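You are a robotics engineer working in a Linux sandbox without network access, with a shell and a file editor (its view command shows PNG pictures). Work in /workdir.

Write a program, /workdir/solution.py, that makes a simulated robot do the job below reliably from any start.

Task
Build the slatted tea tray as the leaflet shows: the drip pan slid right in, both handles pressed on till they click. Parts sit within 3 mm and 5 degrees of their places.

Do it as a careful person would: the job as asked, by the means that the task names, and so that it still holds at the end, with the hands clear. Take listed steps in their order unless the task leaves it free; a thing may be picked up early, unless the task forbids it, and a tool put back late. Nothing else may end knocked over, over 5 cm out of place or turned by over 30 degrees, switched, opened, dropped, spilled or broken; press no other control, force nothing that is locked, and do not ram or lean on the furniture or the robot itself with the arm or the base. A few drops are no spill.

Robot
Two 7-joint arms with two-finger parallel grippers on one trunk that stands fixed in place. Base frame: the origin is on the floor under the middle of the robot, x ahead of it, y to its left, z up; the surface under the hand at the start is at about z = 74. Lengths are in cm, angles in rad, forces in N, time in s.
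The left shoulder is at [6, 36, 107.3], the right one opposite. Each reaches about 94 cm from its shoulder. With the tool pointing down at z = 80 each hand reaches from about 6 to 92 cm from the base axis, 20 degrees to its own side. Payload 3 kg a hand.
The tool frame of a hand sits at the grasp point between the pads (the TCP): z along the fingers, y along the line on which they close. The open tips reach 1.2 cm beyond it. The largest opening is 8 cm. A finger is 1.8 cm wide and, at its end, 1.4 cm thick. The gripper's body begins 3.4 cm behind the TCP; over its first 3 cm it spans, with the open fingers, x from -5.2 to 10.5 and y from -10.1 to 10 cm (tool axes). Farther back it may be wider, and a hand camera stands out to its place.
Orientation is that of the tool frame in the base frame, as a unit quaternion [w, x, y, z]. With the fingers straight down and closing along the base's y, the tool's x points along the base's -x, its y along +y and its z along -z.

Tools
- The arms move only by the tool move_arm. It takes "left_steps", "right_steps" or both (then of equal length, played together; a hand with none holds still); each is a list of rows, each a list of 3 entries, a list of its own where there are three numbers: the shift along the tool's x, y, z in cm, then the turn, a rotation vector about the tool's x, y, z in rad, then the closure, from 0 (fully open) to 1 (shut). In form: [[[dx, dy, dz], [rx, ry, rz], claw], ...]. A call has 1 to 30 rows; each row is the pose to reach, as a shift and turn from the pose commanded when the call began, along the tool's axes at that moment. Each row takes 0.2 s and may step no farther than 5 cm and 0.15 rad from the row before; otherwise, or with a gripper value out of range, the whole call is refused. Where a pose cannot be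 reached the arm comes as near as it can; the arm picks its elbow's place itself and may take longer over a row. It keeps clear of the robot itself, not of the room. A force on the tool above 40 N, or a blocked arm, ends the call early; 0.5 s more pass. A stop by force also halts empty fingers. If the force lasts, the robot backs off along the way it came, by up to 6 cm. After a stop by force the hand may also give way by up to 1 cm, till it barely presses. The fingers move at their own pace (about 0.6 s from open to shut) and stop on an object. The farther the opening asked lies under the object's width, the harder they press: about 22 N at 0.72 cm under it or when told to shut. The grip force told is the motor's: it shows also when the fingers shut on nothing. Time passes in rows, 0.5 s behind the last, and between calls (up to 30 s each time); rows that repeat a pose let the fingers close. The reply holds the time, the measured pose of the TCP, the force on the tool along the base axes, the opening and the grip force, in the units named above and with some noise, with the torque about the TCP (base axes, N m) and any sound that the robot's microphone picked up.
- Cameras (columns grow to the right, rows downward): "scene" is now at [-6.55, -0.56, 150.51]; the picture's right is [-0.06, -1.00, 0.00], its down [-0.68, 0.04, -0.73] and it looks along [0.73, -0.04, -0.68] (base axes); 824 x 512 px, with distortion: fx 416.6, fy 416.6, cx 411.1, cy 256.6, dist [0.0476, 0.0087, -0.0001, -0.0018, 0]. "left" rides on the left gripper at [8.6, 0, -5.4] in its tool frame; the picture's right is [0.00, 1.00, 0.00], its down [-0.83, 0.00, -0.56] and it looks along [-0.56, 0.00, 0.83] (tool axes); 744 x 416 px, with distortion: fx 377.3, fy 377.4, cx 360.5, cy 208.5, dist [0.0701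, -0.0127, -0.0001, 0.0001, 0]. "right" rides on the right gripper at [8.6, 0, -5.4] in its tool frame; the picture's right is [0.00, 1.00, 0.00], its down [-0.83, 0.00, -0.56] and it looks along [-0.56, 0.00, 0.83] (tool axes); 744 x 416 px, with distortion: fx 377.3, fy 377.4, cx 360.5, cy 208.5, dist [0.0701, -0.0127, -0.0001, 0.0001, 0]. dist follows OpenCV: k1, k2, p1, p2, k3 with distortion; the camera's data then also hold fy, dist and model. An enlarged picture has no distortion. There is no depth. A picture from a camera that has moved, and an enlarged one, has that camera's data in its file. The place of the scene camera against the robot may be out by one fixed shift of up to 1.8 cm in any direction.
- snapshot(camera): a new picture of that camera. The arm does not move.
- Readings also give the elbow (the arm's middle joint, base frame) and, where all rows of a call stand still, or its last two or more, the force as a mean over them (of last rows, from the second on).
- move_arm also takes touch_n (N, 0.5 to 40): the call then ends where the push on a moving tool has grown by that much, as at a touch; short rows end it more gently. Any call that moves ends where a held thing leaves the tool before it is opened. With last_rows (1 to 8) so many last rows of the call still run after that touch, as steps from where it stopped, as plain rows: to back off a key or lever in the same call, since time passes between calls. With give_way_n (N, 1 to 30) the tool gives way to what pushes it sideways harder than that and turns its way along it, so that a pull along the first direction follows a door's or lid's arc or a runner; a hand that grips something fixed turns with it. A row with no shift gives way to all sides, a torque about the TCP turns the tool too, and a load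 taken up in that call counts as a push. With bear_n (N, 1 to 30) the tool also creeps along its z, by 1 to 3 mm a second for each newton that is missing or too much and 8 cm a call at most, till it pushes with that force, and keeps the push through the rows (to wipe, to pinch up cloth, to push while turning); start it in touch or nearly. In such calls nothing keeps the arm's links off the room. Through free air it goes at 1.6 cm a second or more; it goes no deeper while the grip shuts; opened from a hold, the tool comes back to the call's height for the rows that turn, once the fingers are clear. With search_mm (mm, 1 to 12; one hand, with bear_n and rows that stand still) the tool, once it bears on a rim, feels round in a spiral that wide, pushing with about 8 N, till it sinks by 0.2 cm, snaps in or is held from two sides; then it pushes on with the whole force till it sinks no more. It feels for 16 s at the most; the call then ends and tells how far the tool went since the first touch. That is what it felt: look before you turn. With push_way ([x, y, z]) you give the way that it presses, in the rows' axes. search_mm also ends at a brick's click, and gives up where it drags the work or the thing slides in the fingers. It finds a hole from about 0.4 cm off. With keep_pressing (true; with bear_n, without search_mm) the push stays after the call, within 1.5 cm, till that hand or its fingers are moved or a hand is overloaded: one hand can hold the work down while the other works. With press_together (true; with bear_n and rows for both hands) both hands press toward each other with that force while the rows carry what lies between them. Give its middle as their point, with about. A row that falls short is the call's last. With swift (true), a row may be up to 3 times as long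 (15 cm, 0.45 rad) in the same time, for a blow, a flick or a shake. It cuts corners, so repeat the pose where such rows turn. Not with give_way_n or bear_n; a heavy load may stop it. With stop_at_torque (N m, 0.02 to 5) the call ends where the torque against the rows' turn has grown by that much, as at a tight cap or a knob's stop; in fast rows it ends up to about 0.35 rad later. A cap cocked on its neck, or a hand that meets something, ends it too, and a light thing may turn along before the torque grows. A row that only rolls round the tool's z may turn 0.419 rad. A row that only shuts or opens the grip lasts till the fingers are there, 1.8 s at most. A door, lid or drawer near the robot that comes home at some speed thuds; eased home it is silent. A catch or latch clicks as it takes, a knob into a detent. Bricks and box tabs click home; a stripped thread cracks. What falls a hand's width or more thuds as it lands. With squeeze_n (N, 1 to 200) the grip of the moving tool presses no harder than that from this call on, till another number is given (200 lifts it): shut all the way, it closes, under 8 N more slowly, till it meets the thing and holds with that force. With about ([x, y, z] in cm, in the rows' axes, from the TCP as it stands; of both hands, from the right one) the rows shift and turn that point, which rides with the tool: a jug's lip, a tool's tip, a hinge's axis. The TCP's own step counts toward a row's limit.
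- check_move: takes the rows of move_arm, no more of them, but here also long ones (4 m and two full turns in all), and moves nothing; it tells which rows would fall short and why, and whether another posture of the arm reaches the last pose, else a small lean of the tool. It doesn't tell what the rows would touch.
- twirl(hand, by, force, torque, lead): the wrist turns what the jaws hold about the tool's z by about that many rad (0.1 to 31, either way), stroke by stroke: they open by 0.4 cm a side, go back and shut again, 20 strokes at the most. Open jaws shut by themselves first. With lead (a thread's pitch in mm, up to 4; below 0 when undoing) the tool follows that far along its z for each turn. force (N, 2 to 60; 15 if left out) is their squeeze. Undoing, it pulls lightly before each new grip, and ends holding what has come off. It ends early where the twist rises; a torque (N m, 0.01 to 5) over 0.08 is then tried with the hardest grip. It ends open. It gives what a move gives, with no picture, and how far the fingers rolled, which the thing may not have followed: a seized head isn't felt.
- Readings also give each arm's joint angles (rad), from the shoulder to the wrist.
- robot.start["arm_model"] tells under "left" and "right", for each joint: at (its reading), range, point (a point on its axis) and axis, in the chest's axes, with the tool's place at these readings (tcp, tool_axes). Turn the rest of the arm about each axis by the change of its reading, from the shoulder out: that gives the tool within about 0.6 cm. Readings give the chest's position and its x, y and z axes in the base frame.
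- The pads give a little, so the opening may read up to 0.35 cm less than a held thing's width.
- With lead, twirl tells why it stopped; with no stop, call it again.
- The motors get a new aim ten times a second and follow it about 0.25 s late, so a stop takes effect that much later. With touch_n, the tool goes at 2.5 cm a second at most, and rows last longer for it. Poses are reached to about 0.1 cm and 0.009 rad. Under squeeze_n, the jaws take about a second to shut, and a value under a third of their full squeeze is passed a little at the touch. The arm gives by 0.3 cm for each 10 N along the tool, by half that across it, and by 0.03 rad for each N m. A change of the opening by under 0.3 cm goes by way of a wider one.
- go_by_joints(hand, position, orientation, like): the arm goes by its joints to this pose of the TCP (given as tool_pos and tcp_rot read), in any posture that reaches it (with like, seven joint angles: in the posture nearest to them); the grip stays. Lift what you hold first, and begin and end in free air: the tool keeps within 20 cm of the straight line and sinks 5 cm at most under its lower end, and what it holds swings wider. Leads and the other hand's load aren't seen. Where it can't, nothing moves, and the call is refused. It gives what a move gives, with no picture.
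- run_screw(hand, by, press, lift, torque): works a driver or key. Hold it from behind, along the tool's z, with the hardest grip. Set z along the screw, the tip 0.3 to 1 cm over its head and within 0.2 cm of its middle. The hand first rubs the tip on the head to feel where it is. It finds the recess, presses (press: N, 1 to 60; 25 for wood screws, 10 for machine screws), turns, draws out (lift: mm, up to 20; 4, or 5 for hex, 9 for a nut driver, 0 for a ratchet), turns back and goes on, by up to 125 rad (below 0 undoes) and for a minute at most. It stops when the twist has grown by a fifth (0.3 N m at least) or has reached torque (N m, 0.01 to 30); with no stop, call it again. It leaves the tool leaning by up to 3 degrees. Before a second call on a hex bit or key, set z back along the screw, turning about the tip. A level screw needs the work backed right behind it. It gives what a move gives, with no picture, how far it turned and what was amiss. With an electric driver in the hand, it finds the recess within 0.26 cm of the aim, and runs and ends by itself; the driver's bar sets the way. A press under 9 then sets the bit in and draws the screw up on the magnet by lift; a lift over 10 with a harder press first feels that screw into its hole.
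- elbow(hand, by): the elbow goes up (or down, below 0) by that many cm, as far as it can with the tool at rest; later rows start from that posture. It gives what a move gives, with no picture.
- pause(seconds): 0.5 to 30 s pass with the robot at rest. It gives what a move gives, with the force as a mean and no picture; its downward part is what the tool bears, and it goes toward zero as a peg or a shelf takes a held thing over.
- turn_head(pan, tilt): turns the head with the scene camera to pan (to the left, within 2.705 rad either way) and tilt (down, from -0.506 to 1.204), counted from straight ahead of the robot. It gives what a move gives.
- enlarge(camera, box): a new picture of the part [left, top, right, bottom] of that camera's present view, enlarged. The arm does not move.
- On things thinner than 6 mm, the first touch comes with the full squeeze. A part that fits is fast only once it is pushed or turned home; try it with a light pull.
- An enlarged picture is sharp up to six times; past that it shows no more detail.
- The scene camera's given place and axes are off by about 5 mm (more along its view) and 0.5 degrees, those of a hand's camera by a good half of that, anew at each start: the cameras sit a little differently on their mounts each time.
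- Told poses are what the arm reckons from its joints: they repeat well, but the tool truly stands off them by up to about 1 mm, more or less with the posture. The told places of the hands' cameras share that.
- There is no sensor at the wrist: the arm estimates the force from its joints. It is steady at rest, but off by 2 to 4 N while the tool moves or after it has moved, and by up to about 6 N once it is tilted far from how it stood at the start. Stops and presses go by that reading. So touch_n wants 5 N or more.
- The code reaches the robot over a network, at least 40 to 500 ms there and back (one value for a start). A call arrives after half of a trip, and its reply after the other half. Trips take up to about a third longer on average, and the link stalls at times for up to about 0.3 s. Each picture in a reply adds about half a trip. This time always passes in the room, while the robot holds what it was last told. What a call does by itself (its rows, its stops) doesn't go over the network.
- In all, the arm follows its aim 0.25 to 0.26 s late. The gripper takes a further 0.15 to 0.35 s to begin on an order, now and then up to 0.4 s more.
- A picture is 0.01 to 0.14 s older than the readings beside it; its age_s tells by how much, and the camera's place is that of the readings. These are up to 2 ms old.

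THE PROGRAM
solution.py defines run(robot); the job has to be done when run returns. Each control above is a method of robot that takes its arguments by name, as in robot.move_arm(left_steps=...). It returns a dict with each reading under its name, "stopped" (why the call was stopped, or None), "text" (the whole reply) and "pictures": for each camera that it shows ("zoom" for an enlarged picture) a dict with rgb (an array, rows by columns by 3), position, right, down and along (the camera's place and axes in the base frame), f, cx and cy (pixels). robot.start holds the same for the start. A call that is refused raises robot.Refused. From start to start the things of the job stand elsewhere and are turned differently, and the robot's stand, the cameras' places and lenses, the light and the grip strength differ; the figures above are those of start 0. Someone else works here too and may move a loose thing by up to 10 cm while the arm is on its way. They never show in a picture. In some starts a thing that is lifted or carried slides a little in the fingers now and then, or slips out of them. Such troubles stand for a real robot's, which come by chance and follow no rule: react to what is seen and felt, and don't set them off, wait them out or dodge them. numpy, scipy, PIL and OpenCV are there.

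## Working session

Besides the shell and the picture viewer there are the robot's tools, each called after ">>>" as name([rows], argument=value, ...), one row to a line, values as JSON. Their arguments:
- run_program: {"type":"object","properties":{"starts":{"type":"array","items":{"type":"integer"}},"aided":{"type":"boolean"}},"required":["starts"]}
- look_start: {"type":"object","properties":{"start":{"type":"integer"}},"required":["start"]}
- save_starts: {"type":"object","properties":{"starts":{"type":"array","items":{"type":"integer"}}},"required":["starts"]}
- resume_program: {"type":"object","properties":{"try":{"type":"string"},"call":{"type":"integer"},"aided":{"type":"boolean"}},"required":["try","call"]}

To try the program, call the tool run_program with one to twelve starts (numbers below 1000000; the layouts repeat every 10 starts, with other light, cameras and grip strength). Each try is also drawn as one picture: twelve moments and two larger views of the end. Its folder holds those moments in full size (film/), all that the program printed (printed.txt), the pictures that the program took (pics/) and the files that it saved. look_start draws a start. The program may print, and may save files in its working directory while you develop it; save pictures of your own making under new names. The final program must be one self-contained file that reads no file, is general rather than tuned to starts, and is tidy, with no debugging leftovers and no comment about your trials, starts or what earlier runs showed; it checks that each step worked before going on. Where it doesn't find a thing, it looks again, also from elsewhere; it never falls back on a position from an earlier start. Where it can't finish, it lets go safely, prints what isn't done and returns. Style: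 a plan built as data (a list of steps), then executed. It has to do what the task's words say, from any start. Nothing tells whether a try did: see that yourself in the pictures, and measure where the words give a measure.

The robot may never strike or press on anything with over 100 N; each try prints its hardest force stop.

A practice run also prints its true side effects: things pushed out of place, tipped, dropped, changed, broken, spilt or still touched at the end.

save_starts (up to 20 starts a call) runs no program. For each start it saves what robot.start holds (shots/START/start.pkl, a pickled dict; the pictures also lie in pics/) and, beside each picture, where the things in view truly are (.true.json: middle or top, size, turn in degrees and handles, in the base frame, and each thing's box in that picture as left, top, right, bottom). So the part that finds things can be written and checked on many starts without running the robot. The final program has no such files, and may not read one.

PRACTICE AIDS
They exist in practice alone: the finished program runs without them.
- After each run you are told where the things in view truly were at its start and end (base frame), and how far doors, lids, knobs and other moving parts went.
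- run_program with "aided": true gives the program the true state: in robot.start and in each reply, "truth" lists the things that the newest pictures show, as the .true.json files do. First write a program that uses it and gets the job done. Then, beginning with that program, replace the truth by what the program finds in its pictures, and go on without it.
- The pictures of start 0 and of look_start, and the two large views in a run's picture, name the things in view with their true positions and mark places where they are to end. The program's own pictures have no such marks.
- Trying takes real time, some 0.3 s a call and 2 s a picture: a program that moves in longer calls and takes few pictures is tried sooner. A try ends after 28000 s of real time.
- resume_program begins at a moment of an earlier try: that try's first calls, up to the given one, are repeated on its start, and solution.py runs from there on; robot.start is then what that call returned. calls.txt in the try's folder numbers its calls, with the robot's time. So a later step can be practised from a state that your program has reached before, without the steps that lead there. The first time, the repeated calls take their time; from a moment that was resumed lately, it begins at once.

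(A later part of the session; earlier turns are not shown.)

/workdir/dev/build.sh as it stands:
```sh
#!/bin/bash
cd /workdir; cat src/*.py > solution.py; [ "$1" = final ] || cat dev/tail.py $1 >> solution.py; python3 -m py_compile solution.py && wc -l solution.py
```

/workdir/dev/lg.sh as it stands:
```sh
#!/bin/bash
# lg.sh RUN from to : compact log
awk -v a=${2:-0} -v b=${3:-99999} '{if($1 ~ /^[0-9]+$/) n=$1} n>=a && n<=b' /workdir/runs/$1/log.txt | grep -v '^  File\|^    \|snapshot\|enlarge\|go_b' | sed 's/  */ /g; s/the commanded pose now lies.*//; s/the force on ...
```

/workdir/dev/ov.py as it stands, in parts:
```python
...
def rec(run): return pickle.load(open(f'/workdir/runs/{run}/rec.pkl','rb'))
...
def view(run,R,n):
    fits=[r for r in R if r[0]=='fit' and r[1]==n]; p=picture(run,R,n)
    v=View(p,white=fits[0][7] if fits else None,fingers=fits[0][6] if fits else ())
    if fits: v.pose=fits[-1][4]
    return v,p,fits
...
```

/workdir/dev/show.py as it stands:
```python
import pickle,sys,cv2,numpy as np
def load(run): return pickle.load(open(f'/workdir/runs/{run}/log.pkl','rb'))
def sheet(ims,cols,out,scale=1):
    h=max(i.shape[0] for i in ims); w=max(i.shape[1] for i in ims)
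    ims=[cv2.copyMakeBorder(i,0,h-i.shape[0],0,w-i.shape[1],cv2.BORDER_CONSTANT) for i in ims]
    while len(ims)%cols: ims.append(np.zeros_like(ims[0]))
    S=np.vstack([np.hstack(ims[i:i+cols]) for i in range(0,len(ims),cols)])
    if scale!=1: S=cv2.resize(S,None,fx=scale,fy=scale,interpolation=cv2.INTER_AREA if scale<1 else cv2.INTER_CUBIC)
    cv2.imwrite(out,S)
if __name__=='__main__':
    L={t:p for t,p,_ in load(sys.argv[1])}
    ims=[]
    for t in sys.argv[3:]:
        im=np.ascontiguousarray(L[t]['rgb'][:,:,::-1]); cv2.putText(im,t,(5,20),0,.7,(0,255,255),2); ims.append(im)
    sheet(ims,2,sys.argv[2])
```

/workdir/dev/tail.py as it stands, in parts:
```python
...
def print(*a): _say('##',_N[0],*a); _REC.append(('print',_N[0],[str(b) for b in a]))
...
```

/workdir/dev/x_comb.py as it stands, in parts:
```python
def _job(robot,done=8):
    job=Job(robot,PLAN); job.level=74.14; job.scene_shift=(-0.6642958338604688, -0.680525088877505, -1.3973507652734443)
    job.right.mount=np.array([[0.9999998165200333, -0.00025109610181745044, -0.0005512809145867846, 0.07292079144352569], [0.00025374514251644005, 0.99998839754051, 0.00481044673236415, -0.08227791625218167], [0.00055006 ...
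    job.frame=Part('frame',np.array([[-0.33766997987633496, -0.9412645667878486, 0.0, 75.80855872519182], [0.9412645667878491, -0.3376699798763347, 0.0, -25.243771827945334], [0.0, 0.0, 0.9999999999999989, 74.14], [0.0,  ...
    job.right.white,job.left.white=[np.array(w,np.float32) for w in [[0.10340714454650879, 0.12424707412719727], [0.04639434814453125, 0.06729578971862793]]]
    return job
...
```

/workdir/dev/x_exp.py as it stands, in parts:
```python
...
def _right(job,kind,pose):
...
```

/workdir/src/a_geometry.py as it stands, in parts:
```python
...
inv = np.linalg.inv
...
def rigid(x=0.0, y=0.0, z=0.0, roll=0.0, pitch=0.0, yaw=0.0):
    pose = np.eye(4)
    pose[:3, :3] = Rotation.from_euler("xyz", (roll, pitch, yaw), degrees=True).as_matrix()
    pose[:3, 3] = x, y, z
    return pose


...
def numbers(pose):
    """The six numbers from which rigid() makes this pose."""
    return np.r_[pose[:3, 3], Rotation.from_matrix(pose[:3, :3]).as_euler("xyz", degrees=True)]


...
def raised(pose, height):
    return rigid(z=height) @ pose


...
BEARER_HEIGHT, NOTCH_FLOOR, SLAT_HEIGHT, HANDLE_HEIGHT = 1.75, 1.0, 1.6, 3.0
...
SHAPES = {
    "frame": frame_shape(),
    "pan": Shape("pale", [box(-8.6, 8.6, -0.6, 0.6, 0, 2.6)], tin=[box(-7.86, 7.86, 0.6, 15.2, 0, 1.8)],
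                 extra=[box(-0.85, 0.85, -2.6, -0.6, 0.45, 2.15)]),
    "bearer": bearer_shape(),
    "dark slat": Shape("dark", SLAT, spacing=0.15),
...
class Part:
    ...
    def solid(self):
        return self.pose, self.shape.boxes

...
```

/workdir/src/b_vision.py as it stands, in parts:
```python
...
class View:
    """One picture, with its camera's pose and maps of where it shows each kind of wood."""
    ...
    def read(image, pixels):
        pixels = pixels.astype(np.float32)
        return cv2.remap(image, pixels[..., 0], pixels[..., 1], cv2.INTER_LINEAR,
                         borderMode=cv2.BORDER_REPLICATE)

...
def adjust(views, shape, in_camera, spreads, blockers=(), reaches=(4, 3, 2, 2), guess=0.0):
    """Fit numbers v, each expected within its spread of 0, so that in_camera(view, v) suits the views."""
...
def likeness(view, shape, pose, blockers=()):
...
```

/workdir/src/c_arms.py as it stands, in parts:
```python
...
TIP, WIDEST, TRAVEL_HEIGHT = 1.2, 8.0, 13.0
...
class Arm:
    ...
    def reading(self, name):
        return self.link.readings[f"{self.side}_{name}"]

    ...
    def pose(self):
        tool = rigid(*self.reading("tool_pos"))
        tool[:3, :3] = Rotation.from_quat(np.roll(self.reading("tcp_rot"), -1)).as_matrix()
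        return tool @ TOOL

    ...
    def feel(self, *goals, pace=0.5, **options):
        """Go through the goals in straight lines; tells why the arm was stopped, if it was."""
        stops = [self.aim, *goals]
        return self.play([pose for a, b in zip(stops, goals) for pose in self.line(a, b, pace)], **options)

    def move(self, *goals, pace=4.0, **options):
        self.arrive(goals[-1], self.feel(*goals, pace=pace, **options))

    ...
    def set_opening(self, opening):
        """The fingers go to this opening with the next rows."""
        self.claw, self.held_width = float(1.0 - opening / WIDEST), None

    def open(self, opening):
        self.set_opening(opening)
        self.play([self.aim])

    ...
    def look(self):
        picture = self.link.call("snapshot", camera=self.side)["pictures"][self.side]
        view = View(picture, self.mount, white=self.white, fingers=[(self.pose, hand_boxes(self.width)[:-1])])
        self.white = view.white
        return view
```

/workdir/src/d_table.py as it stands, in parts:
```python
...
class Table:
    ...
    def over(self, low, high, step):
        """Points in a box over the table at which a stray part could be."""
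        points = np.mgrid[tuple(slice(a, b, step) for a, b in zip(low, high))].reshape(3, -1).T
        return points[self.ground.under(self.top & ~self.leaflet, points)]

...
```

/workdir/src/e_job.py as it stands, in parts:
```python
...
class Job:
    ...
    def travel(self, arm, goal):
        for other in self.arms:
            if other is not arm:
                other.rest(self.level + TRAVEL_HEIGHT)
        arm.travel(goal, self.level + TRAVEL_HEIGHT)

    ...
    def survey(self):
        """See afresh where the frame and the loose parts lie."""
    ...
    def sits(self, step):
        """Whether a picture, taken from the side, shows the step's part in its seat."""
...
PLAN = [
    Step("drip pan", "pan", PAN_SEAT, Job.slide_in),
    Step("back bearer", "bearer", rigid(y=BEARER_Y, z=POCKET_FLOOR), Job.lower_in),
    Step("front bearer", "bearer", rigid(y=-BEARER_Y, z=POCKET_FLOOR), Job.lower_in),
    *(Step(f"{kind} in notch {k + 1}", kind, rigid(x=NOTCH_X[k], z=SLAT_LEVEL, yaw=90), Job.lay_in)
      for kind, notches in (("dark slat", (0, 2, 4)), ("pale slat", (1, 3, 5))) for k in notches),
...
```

View /workdir/pics/a.png

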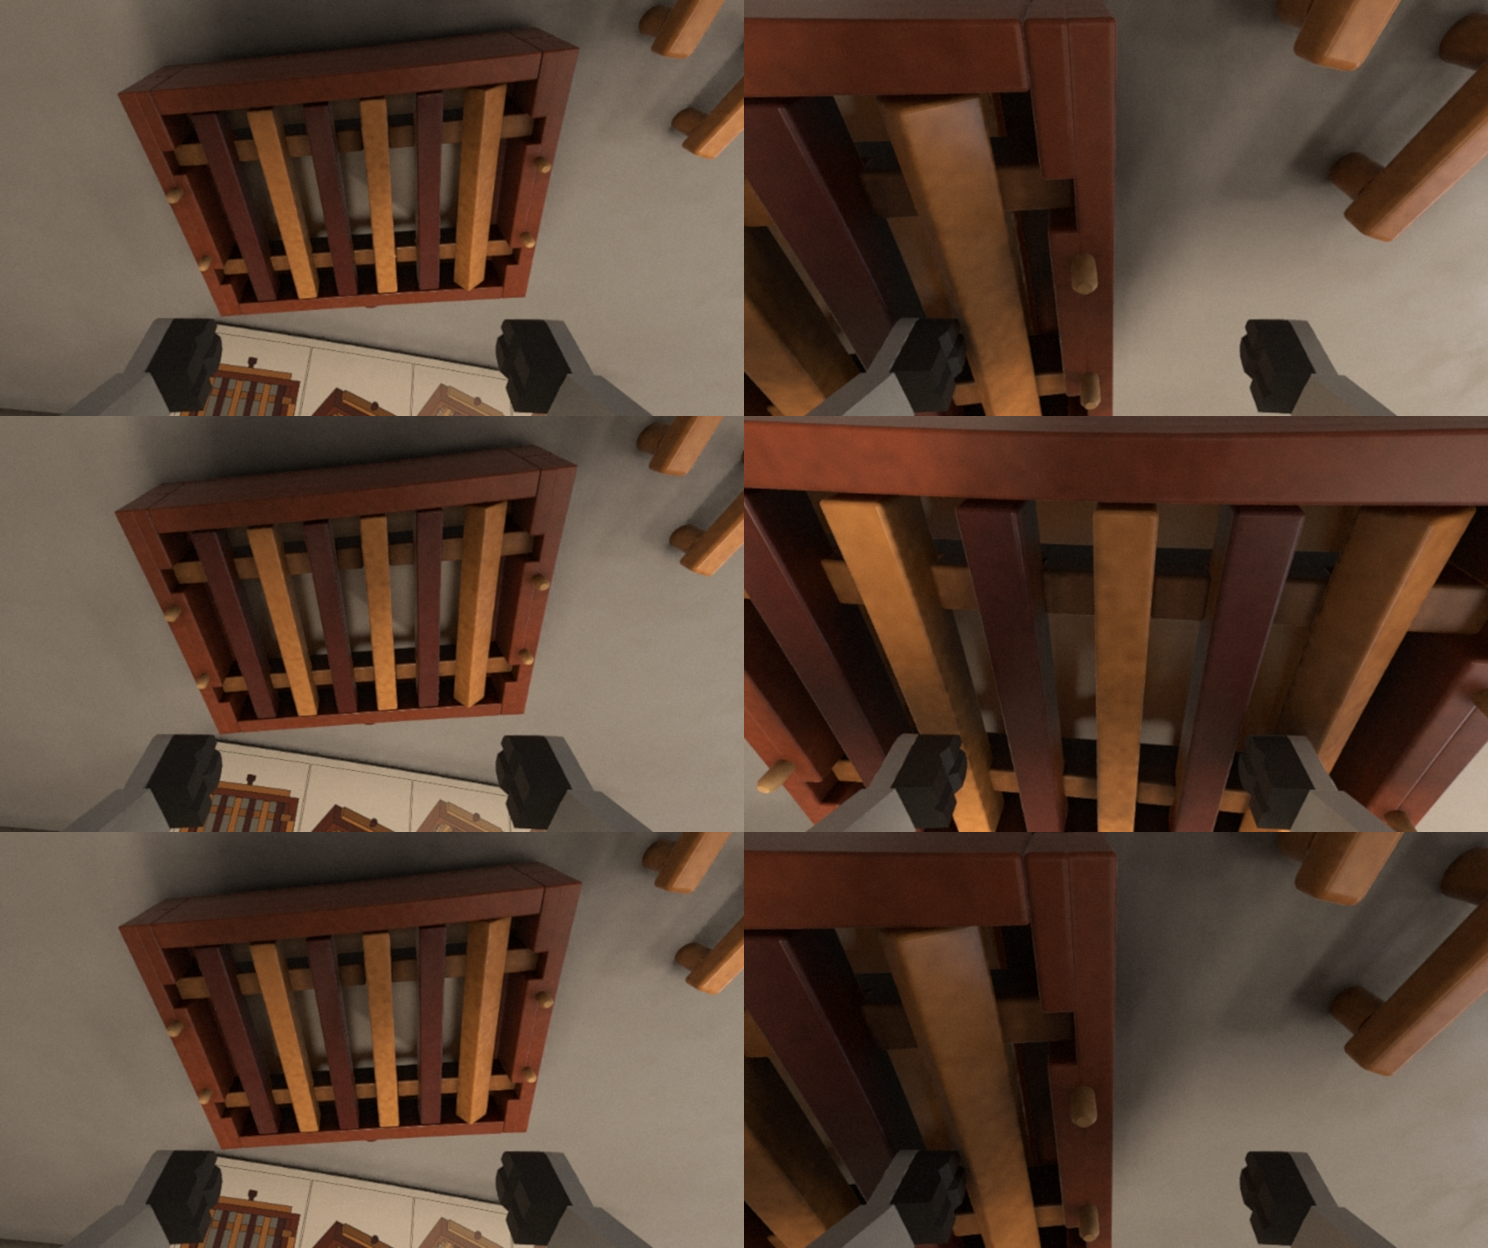

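```bash
cd /workdir && cat dev/ov.py; cat > dev/t_roll.py <<'EOF'
import sys,json,pickle; sys.path.insert(0,'dev')
import numpy as np, cv2
src=''.join(open(f'src/{n}.py').read() for n in ('a_geometry','b_vision','c_arms','d_table','e_job'))
exec(src)
np.set_printoptions(precision=2,suppress=True,linewidth=200)
run=sys.argv[1]; off=int(sys.argv[2])
R=pickle.load(open(f'runs/{run}/rec.pkl','rb'))
mount=np.array([[0.9999998165200333, -0.00025109610181745044, -0.0005512809145867846, 0.07292079144352569], [0.00025374514251644005, 0.99998839754051, 0.00481044673236415, -0.08227791625218167], [0.0005500666339498084, -0.004810585734597783, 0.9999882777770887, -0.6973323926225057], [0.0, 0.0, 0.0, 1.0]])
frame=Part('frame',rigid(75.79,-25.21,74.14,yaw=109.81))
seat=frame.pose@PLAN[8].seat
others=[frame.solid()]+[Part(s.kind,frame.pose@s.seat).solid() for s in PLAN[:8]]
for r in R:
    if r[0]=='call' and r[2]=='snapshot' and r[3]['camera']=='right':
        p=dict(r[4]['pictures']['right']); p['rgb']=cv2.imread(f'runs/{run}/pics/{r[1]+off}_right.png')[:,:,::-1]
        v=View(p,mount,white=np.array([0.1034,0.1242],np.float32))
        out=[]
        for roll in range(-90,90,10):
            P=seat@rigid(z=0.95)@rigid(roll=roll)@rigid(z=-0.8)
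            c=lambda view,x: inv(view.pose)@seat@rigid(x[0],x[1],0.95+x[2],roll+x[3])@rigid(z=-0.8)
            x=adjust([v],SHAPES['pale slat'],c,[.1,.15,.15,5],others,(6,4,3,2))
            l=likeness(v,SHAPES['pale slat'],v.pose@c(v,x),others)
            out.append((round(l.fit,2),round(roll+x[3]),x[:3]))
        print(r[1],sorted(out,key=lambda o:-o[0])[:3])
EOF
python3 dev/t_roll.py 026_start3 893
```

```text
# usage: ov.py RUN n[,n..] [scale] [cols] : pictures of calls n with the fits drawn (n+ 'r' raw, 'c' colour maps)
import sys,glob,json,pickle; sys.path.insert(0,'dev')
from show import sheet
for f in sorted(glob.glob('/workdir/src/*.py')): exec(open(f).read())
np.set_printoptions(precision=2,suppress=True,linewidth=200)
def rec(run): return pickle.load(open(f'/workdir/runs/{run}/rec.pkl','rb'))
def picture(run,R,n):
    c=[r for r in R if r[0]=='call' and r[1]==n][0]; (cam,p),=c[4]['pictures'].items()
    calls=[r[1] for r in R if r[0]=='call' and r[4].get('pictures')]; fs=[f for f in sorted(glob.glob(f'/workdir/runs/{run}/pics/*.png'),key=lambda f:int(f.split('/')[-1].split('_')[0])) if '/000_' not in f]
    f=fs[len(fs)-len(calls)+calls.index(n)]
    return dict(p,rgb=cv2.imread(f)[:,:,::-1].copy())
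def view(run,R,n):
    fits=[r for r in R if r[0]=='fit' and r[1]==n]; p=picture(run,R,n)
    v=View(p,white=fits[0][7] if fits else None,fingers=fits[0][6] if fits else ())
    if fits: v.pose=fits[-1][4]
    return v,p,fits
if __name__=='__main__':
    run=sys.argv[1];R=rec(run);ims=[]
    for t in sys.argv[2].split(','):
        v,p,fits=view(run,R,int(t.rstrip('rc')));im=p['rgb'][:,:,::-1].copy()
        if t[-1]=='c': im=(np.dstack([v.wood[k] for k in('dark','frame','pale')])*255).astype(np.uint8)
        im=cv2.resize(im,None,fx=2,fy=2,interpolation=cv2.INTER_CUBIC)
        last={}
        for f in fits: last[f[2] if v.fingers else len(last)]=f
        for f in (last.values() if t[-1]!='r' else ()):
            if not v.fingers and sum(f[8][:3])<2.1: continue
            for u,w in Edges(v,SHAPES[f[2]] if isinstance(f[2],str) else SHAPES[f[2][0]].rolled(f[2][1]),inv(v.pose)@f[3],f[5]).pixels: cv2.circle(im,(int(2*u+1),int(2*w+1)),1,(255,255,0) if f[2]=='frame' else (0,255,0),-1)
        cv2.putText(im,t,(5,40),0,1.4,(0,255,255),3);ims.append(im)
    sheet(ims,int(sys.argv[4]) if len(sys.argv)>4 else 2,'/workdir/pics/a.png',float(sys.argv[3]) if len(sys.argv)>3 else .5)
9 [(np.float64(0.84), 24, array([-0.03,  0.06, -0.1 ])), (np.float64(0.84), 25, array([-0.03,  0.07, -0.1 ])), (np.float64(0.84), 25, array([-0.03,  0.07, -0.1 ]))]
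13 [(np.float64(0.6), -78, array([ 0.16, -0.26,  0.56])), (np.float64(0.58), -54, array([-0.01,  0.05,  0.02])), (np.float64(0.58), -54, array([-0.01,  0.05,  0.01]))]
16 [(np.float64(0.82), 23, array([-0.04, -0.02, -0.06])), (np.float64(0.82), 23, array([-0.04, -0.01, -0.07])), (np.float64(0.82), 24, array([-0.04, -0.01, -0.07]))]
20 [(np.float64(0.61), 52, array([0.02, 0.03, 0.16])), (np.float64(0.56), -54, array([-0.02, -0.1 , -0.06])), (np.float64(0.55), -54, array([-0.02, -0.1 , -0.06]))]
23 [(np.float64(0.82), -56, array([ 0.02, -0.04, -0.02])), (np.float64(0.82), -55, array([ 0.01, -0.03, -0.02])), (np.float64(0.82), -55, array([ 0.02, -0.03, -0.01]))]
27 [(np.float64(0.63), -54, array([0.09, 0.02, 0.01])), (np.float64(0.63), -54, array([0.09, 0.02, 0.01])), (np.float64(0.61), -70, array([ 0.23, -0.21,  0.56]))]
30 [(np.float64(0.81), -56, array([ 0.02, -0.03, -0.01])), (np.float64(0.81), -55, array([ 0.02, -0.02, -0.01])), (np.float64(0.81), -55, array([ 0.02, -0.02, -0.  ]))]
```

```bash
cd /workdir && head -7 dev/x_sweep.py > dev/x_comb.py && cat >> dev/x_comb.py <<'EOF'
def _run(robot):
    job=_job(robot); arm=job.right; step=PLAN[8]; job.survey(); job.sits(step)
    seat=job.frame.pose@step.seat; inward=np.sign((job.frame.pose-seat)[:3,3]@seat[:3,Y])*seat[:3,Y]
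    for far,off,depth in ((1,1.3,1.0),(1,1.2,1.4),(-1,1.2,1.4)):
        tip=rigid(*(off*inward))@job.over(step,SLAT_HEIGHT)@rigid(z=-TIP)
        s=far*np.sign(inward@tip[:3,Y])   # side of the hand on which the idle finger is
        hand=tip@rigid(roll=9.0*s)@rigid(0,4.6*s,TIP)
        arm.set_opening(8.0); job.travel(arm,raised(hand,2.5)); arm.move(raised(hand,0.8))
        for d in np.arange(0.2,depth+0.01,0.2):
            st=arm.feel(raised(hand,-d),pace=0.1,touch_n=25.0); print(round(d,1),st,(arm.pose-hand)[:3,3],arm.reading('force'))
            if st or arm.reading('force')[2]>25: break
        arm.look()
        arm.move(raised(hand,2.0),pace=0.3)
        if job.sits(step): break
EOF
dev/build.sh dev/x_comb.py
```

```text
1896 solution.py
```

>>> resume_program(try="024_start3", call=827)

```text
start 3: the program ran to its end; ended at 1696 s after 28 calls; force stops 0; side effects: none; picture: runs/027_start3/film.png
truly, at the start (base frame, cm): tea tray frame middle [81.0, -14.0, 77.1], turned -81.0 degrees; drip pan middle [82.8, -40.6, 75.3], turned -93.0 degrees; notched bearer middle [60.6, -24.2, 74.9], turned 116.0 degrees; notched bearer middle [68.9, -24.0, 74.9], turned 91.0 degrees; dark slat middle [84.3, 1.1, 74.8], turned -95.0 degrees; pale slat middle [60.2, 1.6, 74.8], turned -47.0 degrees; dark slat middle [82.4, 9.2, 74.8], turned 67.0 degrees; pale slat middle [64.4, 9.9, 74.8], turned -96.0 degrees; dark slat middle [80.3, 20.5, 74.8], turned -153.0 degrees; pale slat middle [63.4, 17.7, 74.8], turned -127.0 degrees; tray handle middle [64.8, -6.4, 75.5], turned -93.0 degrees; tray handle middle [60.5, -12.4, 75.5], turned -83.0 degrees; needle case middle [58.0, 40.5, 72.9], turned -85.0 degrees; wax tin middle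 [66.0, 41.5, 73.0], turned -90.0 degrees
truly, at the end (base frame, cm): tea tray frame middle [75.8, -25.2, 77.1], turned 110.0 degrees; drip pan middle [78.0, -24.5, 75.8], turned 110.0 degrees; notched bearer middle [79.6, -23.7, 77.5], turned 110.0 degrees; notched bearer middle [71.8, -26.6, 77.5], turned 110.0 degrees; dark slat middle [74.3, -21.3, 78.5], turned -70.0 degrees; pale slat middle [77.2, -29.1, 78.5], turned -70.0 degrees; dark slat middle [76.3, -26.5, 78.5], turned 110.0 degrees; pale slat middle [75.3, -23.9, 78.5], turned -70.0 degrees; dark slat middle [78.1, -31.7, 78.5], turned -70.0 degrees; pale slat middle [73.3, -18.6, 78.6], turned -70.0 degrees; tray handle middle [64.8, -6.4, 75.5], turned -93.0 degrees; tray handle middle [60.5, -12.4, 75.5], turned -83.0 degrees; tray leaflet middle [103.9, -15.0, 87.3], turned -90.0 degrees
EXC Trouble('the right hand did not get there (it fell short)') at call 28
12 0.2 None [ 0.06 -0.11  0.09] [-0.7, -2.6, 4.0]
13 0.4 None [ 0.08 -0.11  0.06] [-2.3, -3.3, 11.2]
14 0.6 None [ 0.1  -0.08  0.02] [-3.5, -4.4, 14.2]
15 0.8 None [ 0.13 -0.11 -0.08] [-5.2, -6.3, 20.8]
16 1.0 None [ 0.15 -0.11 -0.18] [-3.5, -7.2, 25.6]
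23 0.2 None [0.03 0.08 0.29] [-2.4, 0.0, 12.8]
24 0.4 None [0.06 0.09 0.24] [-3.9, -1.9, 18.4]
25 0.6 None [0.12 0.12 0.21] [-6.2, -1.7, 24.5]
26 0.8 None [0.16 0.13 0.17] [-5.9, -1.4, 31.0]
```

```bash
cd /workdir && dev/lg.sh 027_start3 8 60; ls runs/027_start3/pics | grep png; python3 - <<'EOF'
import cv2,numpy as np,glob
fs=sorted(glob.glob('runs/027_start3/pics/*_right.png'))[1:]
ims=[cv2.imread(f) for f in fs][:4]
cv2.imwrite('pics/a.png',cv2.resize(np.vstack([np.hstack(ims[i:i+2]) for i in (0,2)]),None,fx=1.2,fy=1.2))
EOF
```

```text
8 r move 3 [ 72.11 -26.22 91.55 0.24 0.09 14.01] w 8.0 F [-1.6, 0.1, 0.4] t 1666.2 
 fit 9 frame [ 75.79 -25.22 74.14 0. 0. 109.78] [0.95 0.89 0.89] 658
 fit 9 pale slat [ 73.46 -18.57 77.83 0. 0.37 -160.13] [0.51 0.48 0.58] 263
## 9 moving: pale slat in notch 6 [-0.06 -0.05 0.09 -0. 0.37 0.09] 0.51
10 r move 3 [ 75.34 -23.98 83.79 -8.96 0.05 19.87] w 8.0 F [-2.5, -0.1, 0.7] t 1668.0 
11 r move 1 [ 75.34 -23.96 82.11 -8.96 0.05 19.87] w 8.0 F [0.3, -1.0, -0.5] t 1669.0 
12 r move 11 {'touch_n': 25.0} [ 75.4 -24.07 81.33 -8.51 -0.02 19.87] w 7.96 F [-0.7, -2.6, 4.0] t 1671.8 
## 12 0.2 None [ 0.06 -0.11 0.09] [-0.7, -2.6, 4.0]
13 r move 3 {'touch_n': 25.0} [ 75.42 -24.07 81.3 -8.41 -0.15 19.99] w 7.92 F [-2.3, -3.3, 11.2] t 1673.1 
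## 13 0.4 None [ 0.08 -0.11 0.06] [-2.3, -3.3, 11.2]
14 r move 4 {'touch_n': 25.0} [ 75.44 -24.04 81.26 -8.32 -0.26 20.23] w 7.88 F [-3.5, -4.4, 14.2] t 1674.5 
## 14 0.6 None [ 0.1 -0.08 0.02] [-3.5, -4.4, 14.2]
15 r move 4 {'touch_n': 25.0} [ 75.47 -24.07 81.16 -8.31 -0.3 19.76] w 7.84 F [-5.2, -6.3, 20.8] t 1675.9 
## 15 0.8 None [ 0.13 -0.11 -0.08] [-5.2, -6.3, 20.8]
16 r move 5 {'touch_n': 25.0} [ 75.49 -24.07 81.06 -7.88 -0.49 19.77] w 7.8 F [-3.5, -7.2, 25.6] t 1677.5 
## 16 1.0 None [ 0.15 -0.11 -0.18] [-3.5, -7.2, 25.6]
18 r move 10 [ 75.16 -23.8 82.32 -9.94 0.42 19.38] w 8.0 F [-1.1, 0.7, 0.6] t 1680.4 
19 r move 4 [ 72.09 -25.76 91.03 -1.14 0.14 14.13] w 8.0 F [-0.9, 0.3, -0.4] t 1682.6 
 fit 20 frame [ 75.72 -25.07 74.14 0. 0. 109.88] [0.94 0.87 0.86] 604
 fit 20 pale slat [ 73.44 -18.59 77.78 0. 0.65 -160.37] [0.38 0.22 0.37] 260
## 20 moving: pale slat in notch 6 [-0.05 0.13 0.04 -0. 0.65 -0.25] 0.38
21 r move 3 [ 75.16 -23.62 83.3 -9.5 0.25 19.62] w 8.0 F [-0.6, -0.6, 0.1] t 1684.9 
22 r move 1 [ 75.23 -23.69 81.79 -9.5 0.25 19.62] w 8.0 F [-1.0, -0.8, 1.9] t 1685.8 
23 r move 10 {'touch_n': 25.0} [ 75.26 -23.63 81.53 -8.32 -0.29 19.89] w 8.0 F [-2.4, 0.0, 12.8] t 1688.4 
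## 23 0.2 None [0.03 0.08 0.29] [-2.4, 0.0, 12.8]
24 r move 4 {'touch_n': 25.0} [ 75.29 -23.62 81.48 -7.86 -0.37 19.88] w 7.96 F [-3.9, -1.9, 18.4] t 1689.8 
## 24 0.4 None [0.06 0.09 0.24] [-3.9, -1.9, 18.4]
25 r move 4 {'touch_n': 25.0} [ 75.35 -23.59 81.45 -7.74 -0.25 20.23] w 7.96 F [-6.2, -1.7, 24.5] t 1691.2 
## 25 0.6 None [0.12 0.12 0.21] [-6.2, -1.7, 24.5]
26 r move 5 {'touch_n': 25.0} [ 75.39 -23.58 81.41 -7.4 -0.31 20.23] w 7.92 F [-5.9, -1.4, 31.0] t 1692.9 
## 26 0.8 None [0.16 0.13 0.17] [-5.9, -1.4, 31.0]
28 r move 9 [ 75.06 -23.74 82.11 -10.52 0.43 19.74] w 8.0 F [-1.3, -0.2, -0.2] t 1695.5 
Traceback (most recent call last):
<run_path>.Trouble: the right hand did not get there (it fell short)

893_right.png
898_scene.png
899_zoom.png
902_right.png
910_right.png
913_right.png
920_right.png
```

View /workdir/pics/a.png

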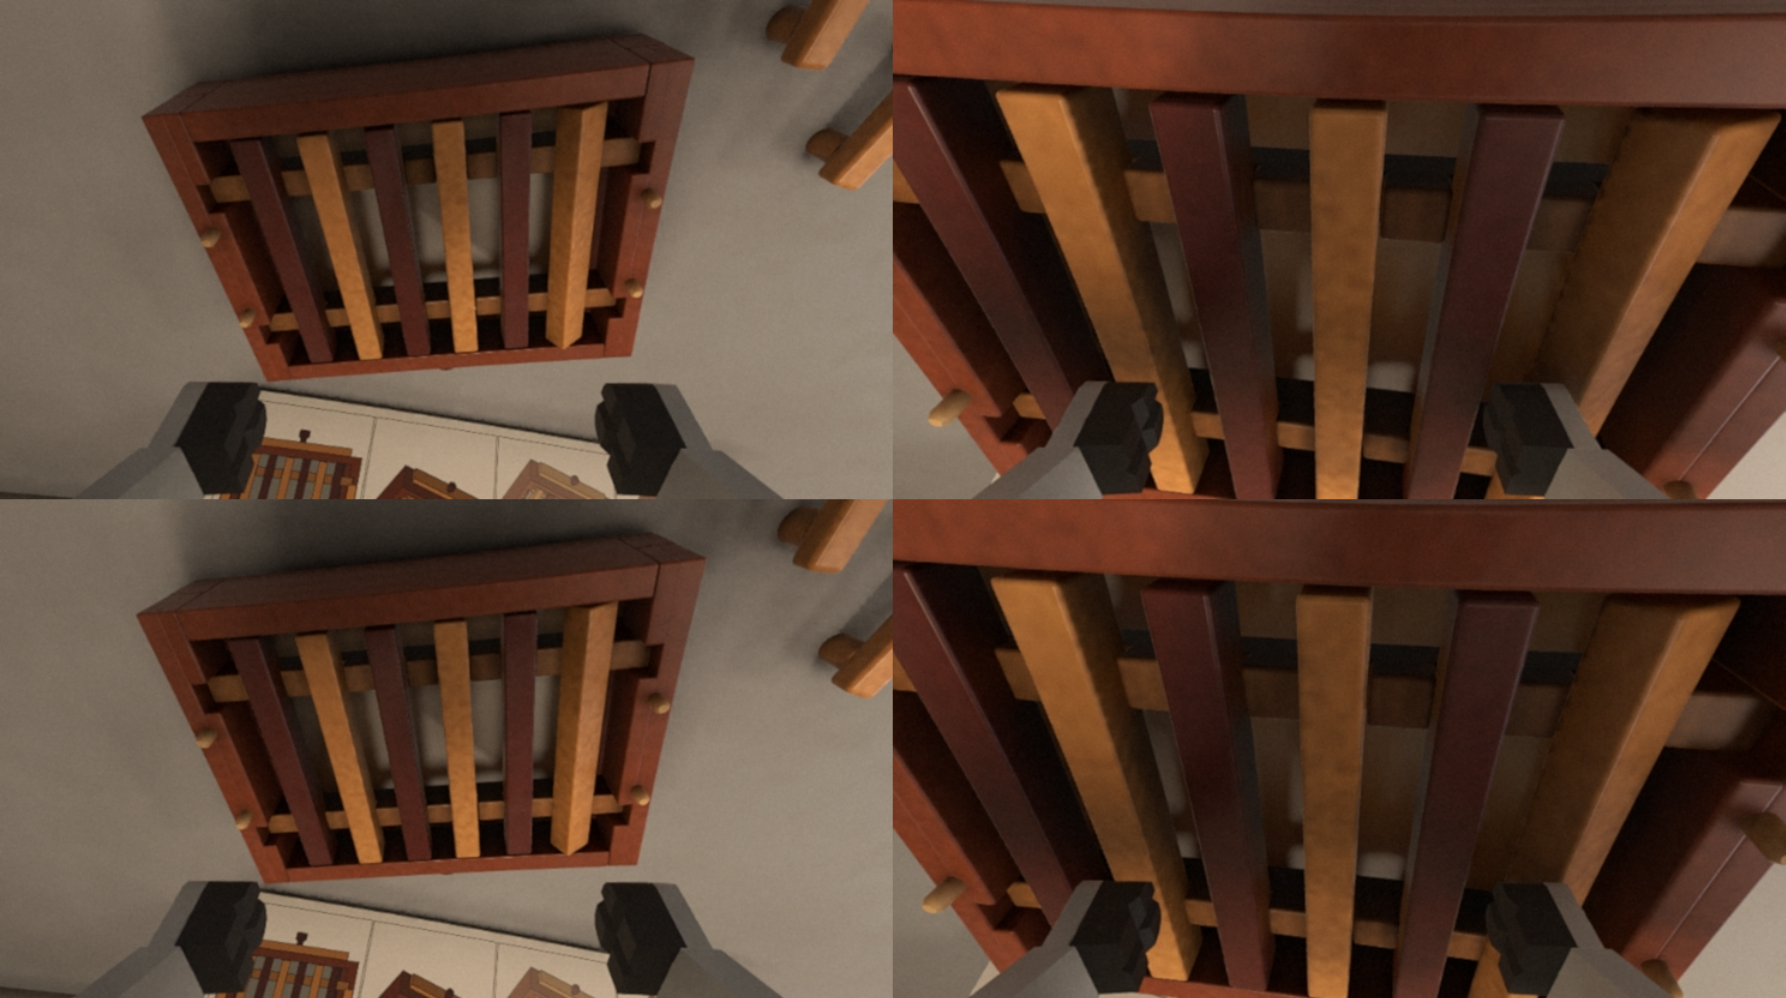

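```bash
cd /workdir && head -7 dev/x_sweep.py > dev/x_comb.py && cat >> dev/x_comb.py <<'EOF'
def _run(robot):
    job=_job(robot); arm=job.right; step=PLAN[8]; job.survey(); job.sits(step)
    seat=job.frame.pose@step.seat; inward=np.sign((job.frame.pose-seat)[:3,3]@seat[:3,Y])*seat[:3,Y]
    for z,side in ((1.62,1),(1.62,1),(1.62,-1),(1.5,1)):
        hand=job.over(step,z); a,b=(rigid(*(s*side*inward))@hand for s in (-2.2,2.2))
        arm.set_opening(0.0); job.travel(arm,raised(a,2.5)); print(arm.feel(a,pace=0.15,touch_n=8.0)); arm.look()
        for k in range(1,6):
            st=arm.feel(rigid(*((-2.2+0.88*k)*side*inward))@hand,pace=0.15,touch_n=20.); print(st,numbers(inv(hand)@arm.pose)[:3],arm.reading('force'))
        arm.look()
        if job.sits(step): break
EOF
dev/build.sh dev/x_comb.py
```

```text
1892 solution.py
```

>>> resume_program(try="024_start3", call=827)

```text
start 3: the program ran to its end; ended at 1702 s after 33 calls; force stops 0; side effects: none; picture: runs/028_start3/film.png
truly, at the start (base frame, cm): tea tray frame middle [81.0, -14.0, 77.1], turned -81.0 degrees; drip pan middle [82.8, -40.6, 75.3], turned -93.0 degrees; notched bearer middle [60.6, -24.2, 74.9], turned 116.0 degrees; notched bearer middle [68.9, -24.0, 74.9], turned 91.0 degrees; dark slat middle [84.3, 1.1, 74.8], turned -95.0 degrees; pale slat middle [60.2, 1.6, 74.8], turned -47.0 degrees; dark slat middle [82.4, 9.2, 74.8], turned 67.0 degrees; pale slat middle [64.4, 9.9, 74.8], turned -96.0 degrees; dark slat middle [80.3, 20.5, 74.8], turned -153.0 degrees; pale slat middle [63.4, 17.7, 74.8], turned -127.0 degrees; tray handle middle [64.8, -6.4, 75.5], turned -93.0 degrees; tray handle middle [60.5, -12.4, 75.5], turned -83.0 degrees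; needle case middle [58.0, 40.5, 72.9], turned -85.0 degrees; wax tin middle [66.0, 41.5, 73.0], turned -90.0 degrees
truly, at the end (base frame, cm): tea tray frame middle [77.1, -28.7, 77.1], turned 110.0 degrees; drip pan middle [79.3, -28.0, 75.8], turned 110.0 degrees; notched bearer middle [81.0, -27.3, 77.5], turned 110.0 degrees; notched bearer middle [73.2, -30.2, 77.5], turned 110.0 degrees; dark slat middle [75.6, -24.8, 78.5], turned -70.0 degrees; pale slat middle [78.6, -32.6, 78.5], turned -70.0 degrees; dark slat middle [77.6, -30.0, 78.5], turned 110.0 degrees; pale slat middle [76.7, -27.4, 78.5], turned -70.0 degrees; dark slat middle [79.5, -35.3, 78.5], turned -70.0 degrees; pale slat middle [75.2, -23.4, 79.0], turned -73.0 degrees; tray handle middle [64.8, -6.4, 75.5], turned -93.0 degrees; tray handle middle [60.5, -12.4, 75.5], turned -83.0 degrees; tray leaflet middle [103.9, -15.0, 87.3], turned -90.0 degrees
EXC Trouble('the frame is not where it was') at call 33
11 None
13 None [0.05 1.28 0.02] [-1.0, -0.2, 0.8]
14 None [0.05 0.4  0.36] [-2.9, -1.1, 7.1]
15 None [ 0.07 -0.26  0.37] [-3.1, 3.2, 7.8]
16 None [ 0.11 -1.08  0.37] [-4.2, 5.7, 8.4]
17 None [ 0.08 -1.85  0.38] [-6.7, 7.4, 12.5]
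23 None
25 None [ 0.    1.34 -0.03] [-3.0, 2.1, 4.6]
26 None [-0.02  0.45 -0.06] [-1.2, 3.3, 3.4]
27 None [-0.   -0.49 -0.06] [-2.7, 3.0, 1.1]
28 None [ 0.01 -1.37 -0.02] [-2.3, 3.4, 1.3]
29 None [ 0.01 -2.26 -0.04] [-1.5, 2.1, 0.7]
```

```bash
cd /workdir && dev/lg.sh 028_start3 8 60 | grep -v '^##'; python3 - <<'EOF'
import cv2,numpy as np,glob
fs=sorted(glob.glob('runs/028_start3/pics/*_right.png'))[1:]
ims=[cv2.imread(f) for f in fs][1:7]
cv2.imwrite('pics/a.png',np.vstack([np.hstack(ims[i:i+3]) for i in (0,3)]))
EOF
```

```text
8 r move 3 [ 72.14 -26.16 91.53 0.01 0.11 13.89] w 8.0 F [-1.8, 0.0, -0.9] t 1664.9 
 fit 9 frame [ 75.8 -25.21 74.14 0. 0. 109.82] [0.94 0.89 0.88] 660
 fit 9 pale slat [ 73.46 -18.56 77.85 0. 0.31 -160.08] [0.51 0.48 0.61] 263
10 r move 5 [ 72.67 -16.62 83.08 0.02 0.11 19.7 ] w 0.0 F [-1.0, 0.0, 0.9] t 1667.0 
11 r move 17 {'touch_n': 8.0} [ 72.7 -16.56 80.56 0.02 0.11 19.7 ] w 0.0 F [-1.4, 0.3, -0.4] t 1671.1 
13 r move 6 {'touch_n': 20.0} [ 73.04 -17.4 80.58 0.02 0.11 19.7 ] w 0.0 F [-1.0, -0.2, 0.8] t 1673.1 
14 r move 6 {'touch_n': 20.0} [ 73.34 -18.23 80.92 -0.25 -0.07 20.04] w 0.0 F [-2.9, -1.1, 7.1] t 1674.9 
15 r move 6 {'touch_n': 20.0} [ 73.58 -18.85 80.93 -0.15 -0.21 19.92] w 0.0 F [-3.1, 3.2, 7.8] t 1676.8 
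16 r move 7 {'touch_n': 20.0} [ 73.9 -19.6 80.93 -0.06 -0.34 19.81] w 0.0 F [-4.2, 5.7, 8.4] t 1678.8 
17 r move 7 {'touch_n': 20.0} [ 74.13 -20.34 80.94 0.07 -0.25 19.92] w 0.0 F [-6.7, 7.4, 12.5] t 1680.8 
19 r move 2 [ 74.14 -20.79 84.19 0.15 0.21 19.92] w 0.0 F [-0.9, 0.5, -0.1] t 1682.1 
20 r move 3 [ 72.25 -26.38 91.3 0.03 0.23 15.98] w 8.0 F [-1.1, -0.4, -0.2] t 1683.7 
 fit 21 frame [ 76.09 -26.07 74.14 0. 0. 109.92] [0.91 0.86 0.85] 615
 fit 21 pale slat [ 73.58 -19.44 77.88 0. 0.75 -160.04] [ 0.49 -0.04 -0.19] 270
22 r move 5 [ 72.94 -17.51 82.9 0.11 -0.02 19.81] w 0.0 F [-1.2, -0.7, 2.2] t 1685.8 
23 r move 17 {'touch_n': 8.0} [ 72.98 -17.56 80.55 0.11 -0.02 19.81] w 0.0 F [-1.7, -1.5, 2.5] t 1689.8 
25 r move 6 {'touch_n': 20.0} [ 73.25 -18.23 80.53 0.23 -0.04 19.81] w 0.0 F [-3.0, 2.1, 4.6] t 1691.8 
26 r move 6 {'touch_n': 20.0} [ 73.53 -19.07 80.5 0.11 -0.02 19.81] w 0.0 F [-1.2, 3.3, 3.4] t 1693.7 
27 r move 6 {'touch_n': 20.0} [ 73.87 -19.95 80.5 0.11 -0.02 19.81] w 0.0 F [-2.7, 3.0, 1.1] t 1695.5 
28 r move 6 {'touch_n': 20.0} [ 74.18 -20.78 80.54 0.11 -0.02 19.81] w 0.0 F [-2.3, 3.4, 1.3] t 1697.3 
29 r move 6 {'touch_n': 20.0} [ 74.48 -21.61 80.52 0.11 -0.02 19.81] w 0.0 F [-1.5, 2.1, 0.7] t 1699.2 
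31 r move 2 [ 74.47 -21.61 84.43 0. 0. 20.15] w 0.0 F [-0.8, -0.9, 0.7] t 1700.5 
32 r move 3 [ 72.52 -27.01 91.61 -0.23 0.03 16.44] w 8.0 F [-1.5, 0.9, 0.0] t 1701.8 
 fit 33 frame [ 76.12 -26.15 74.14 0. 0. 110.05] [0.52 0.45 0. ] 670
Traceback (most recent call last):
<run_path>.Trouble: the frame is not where it was
```

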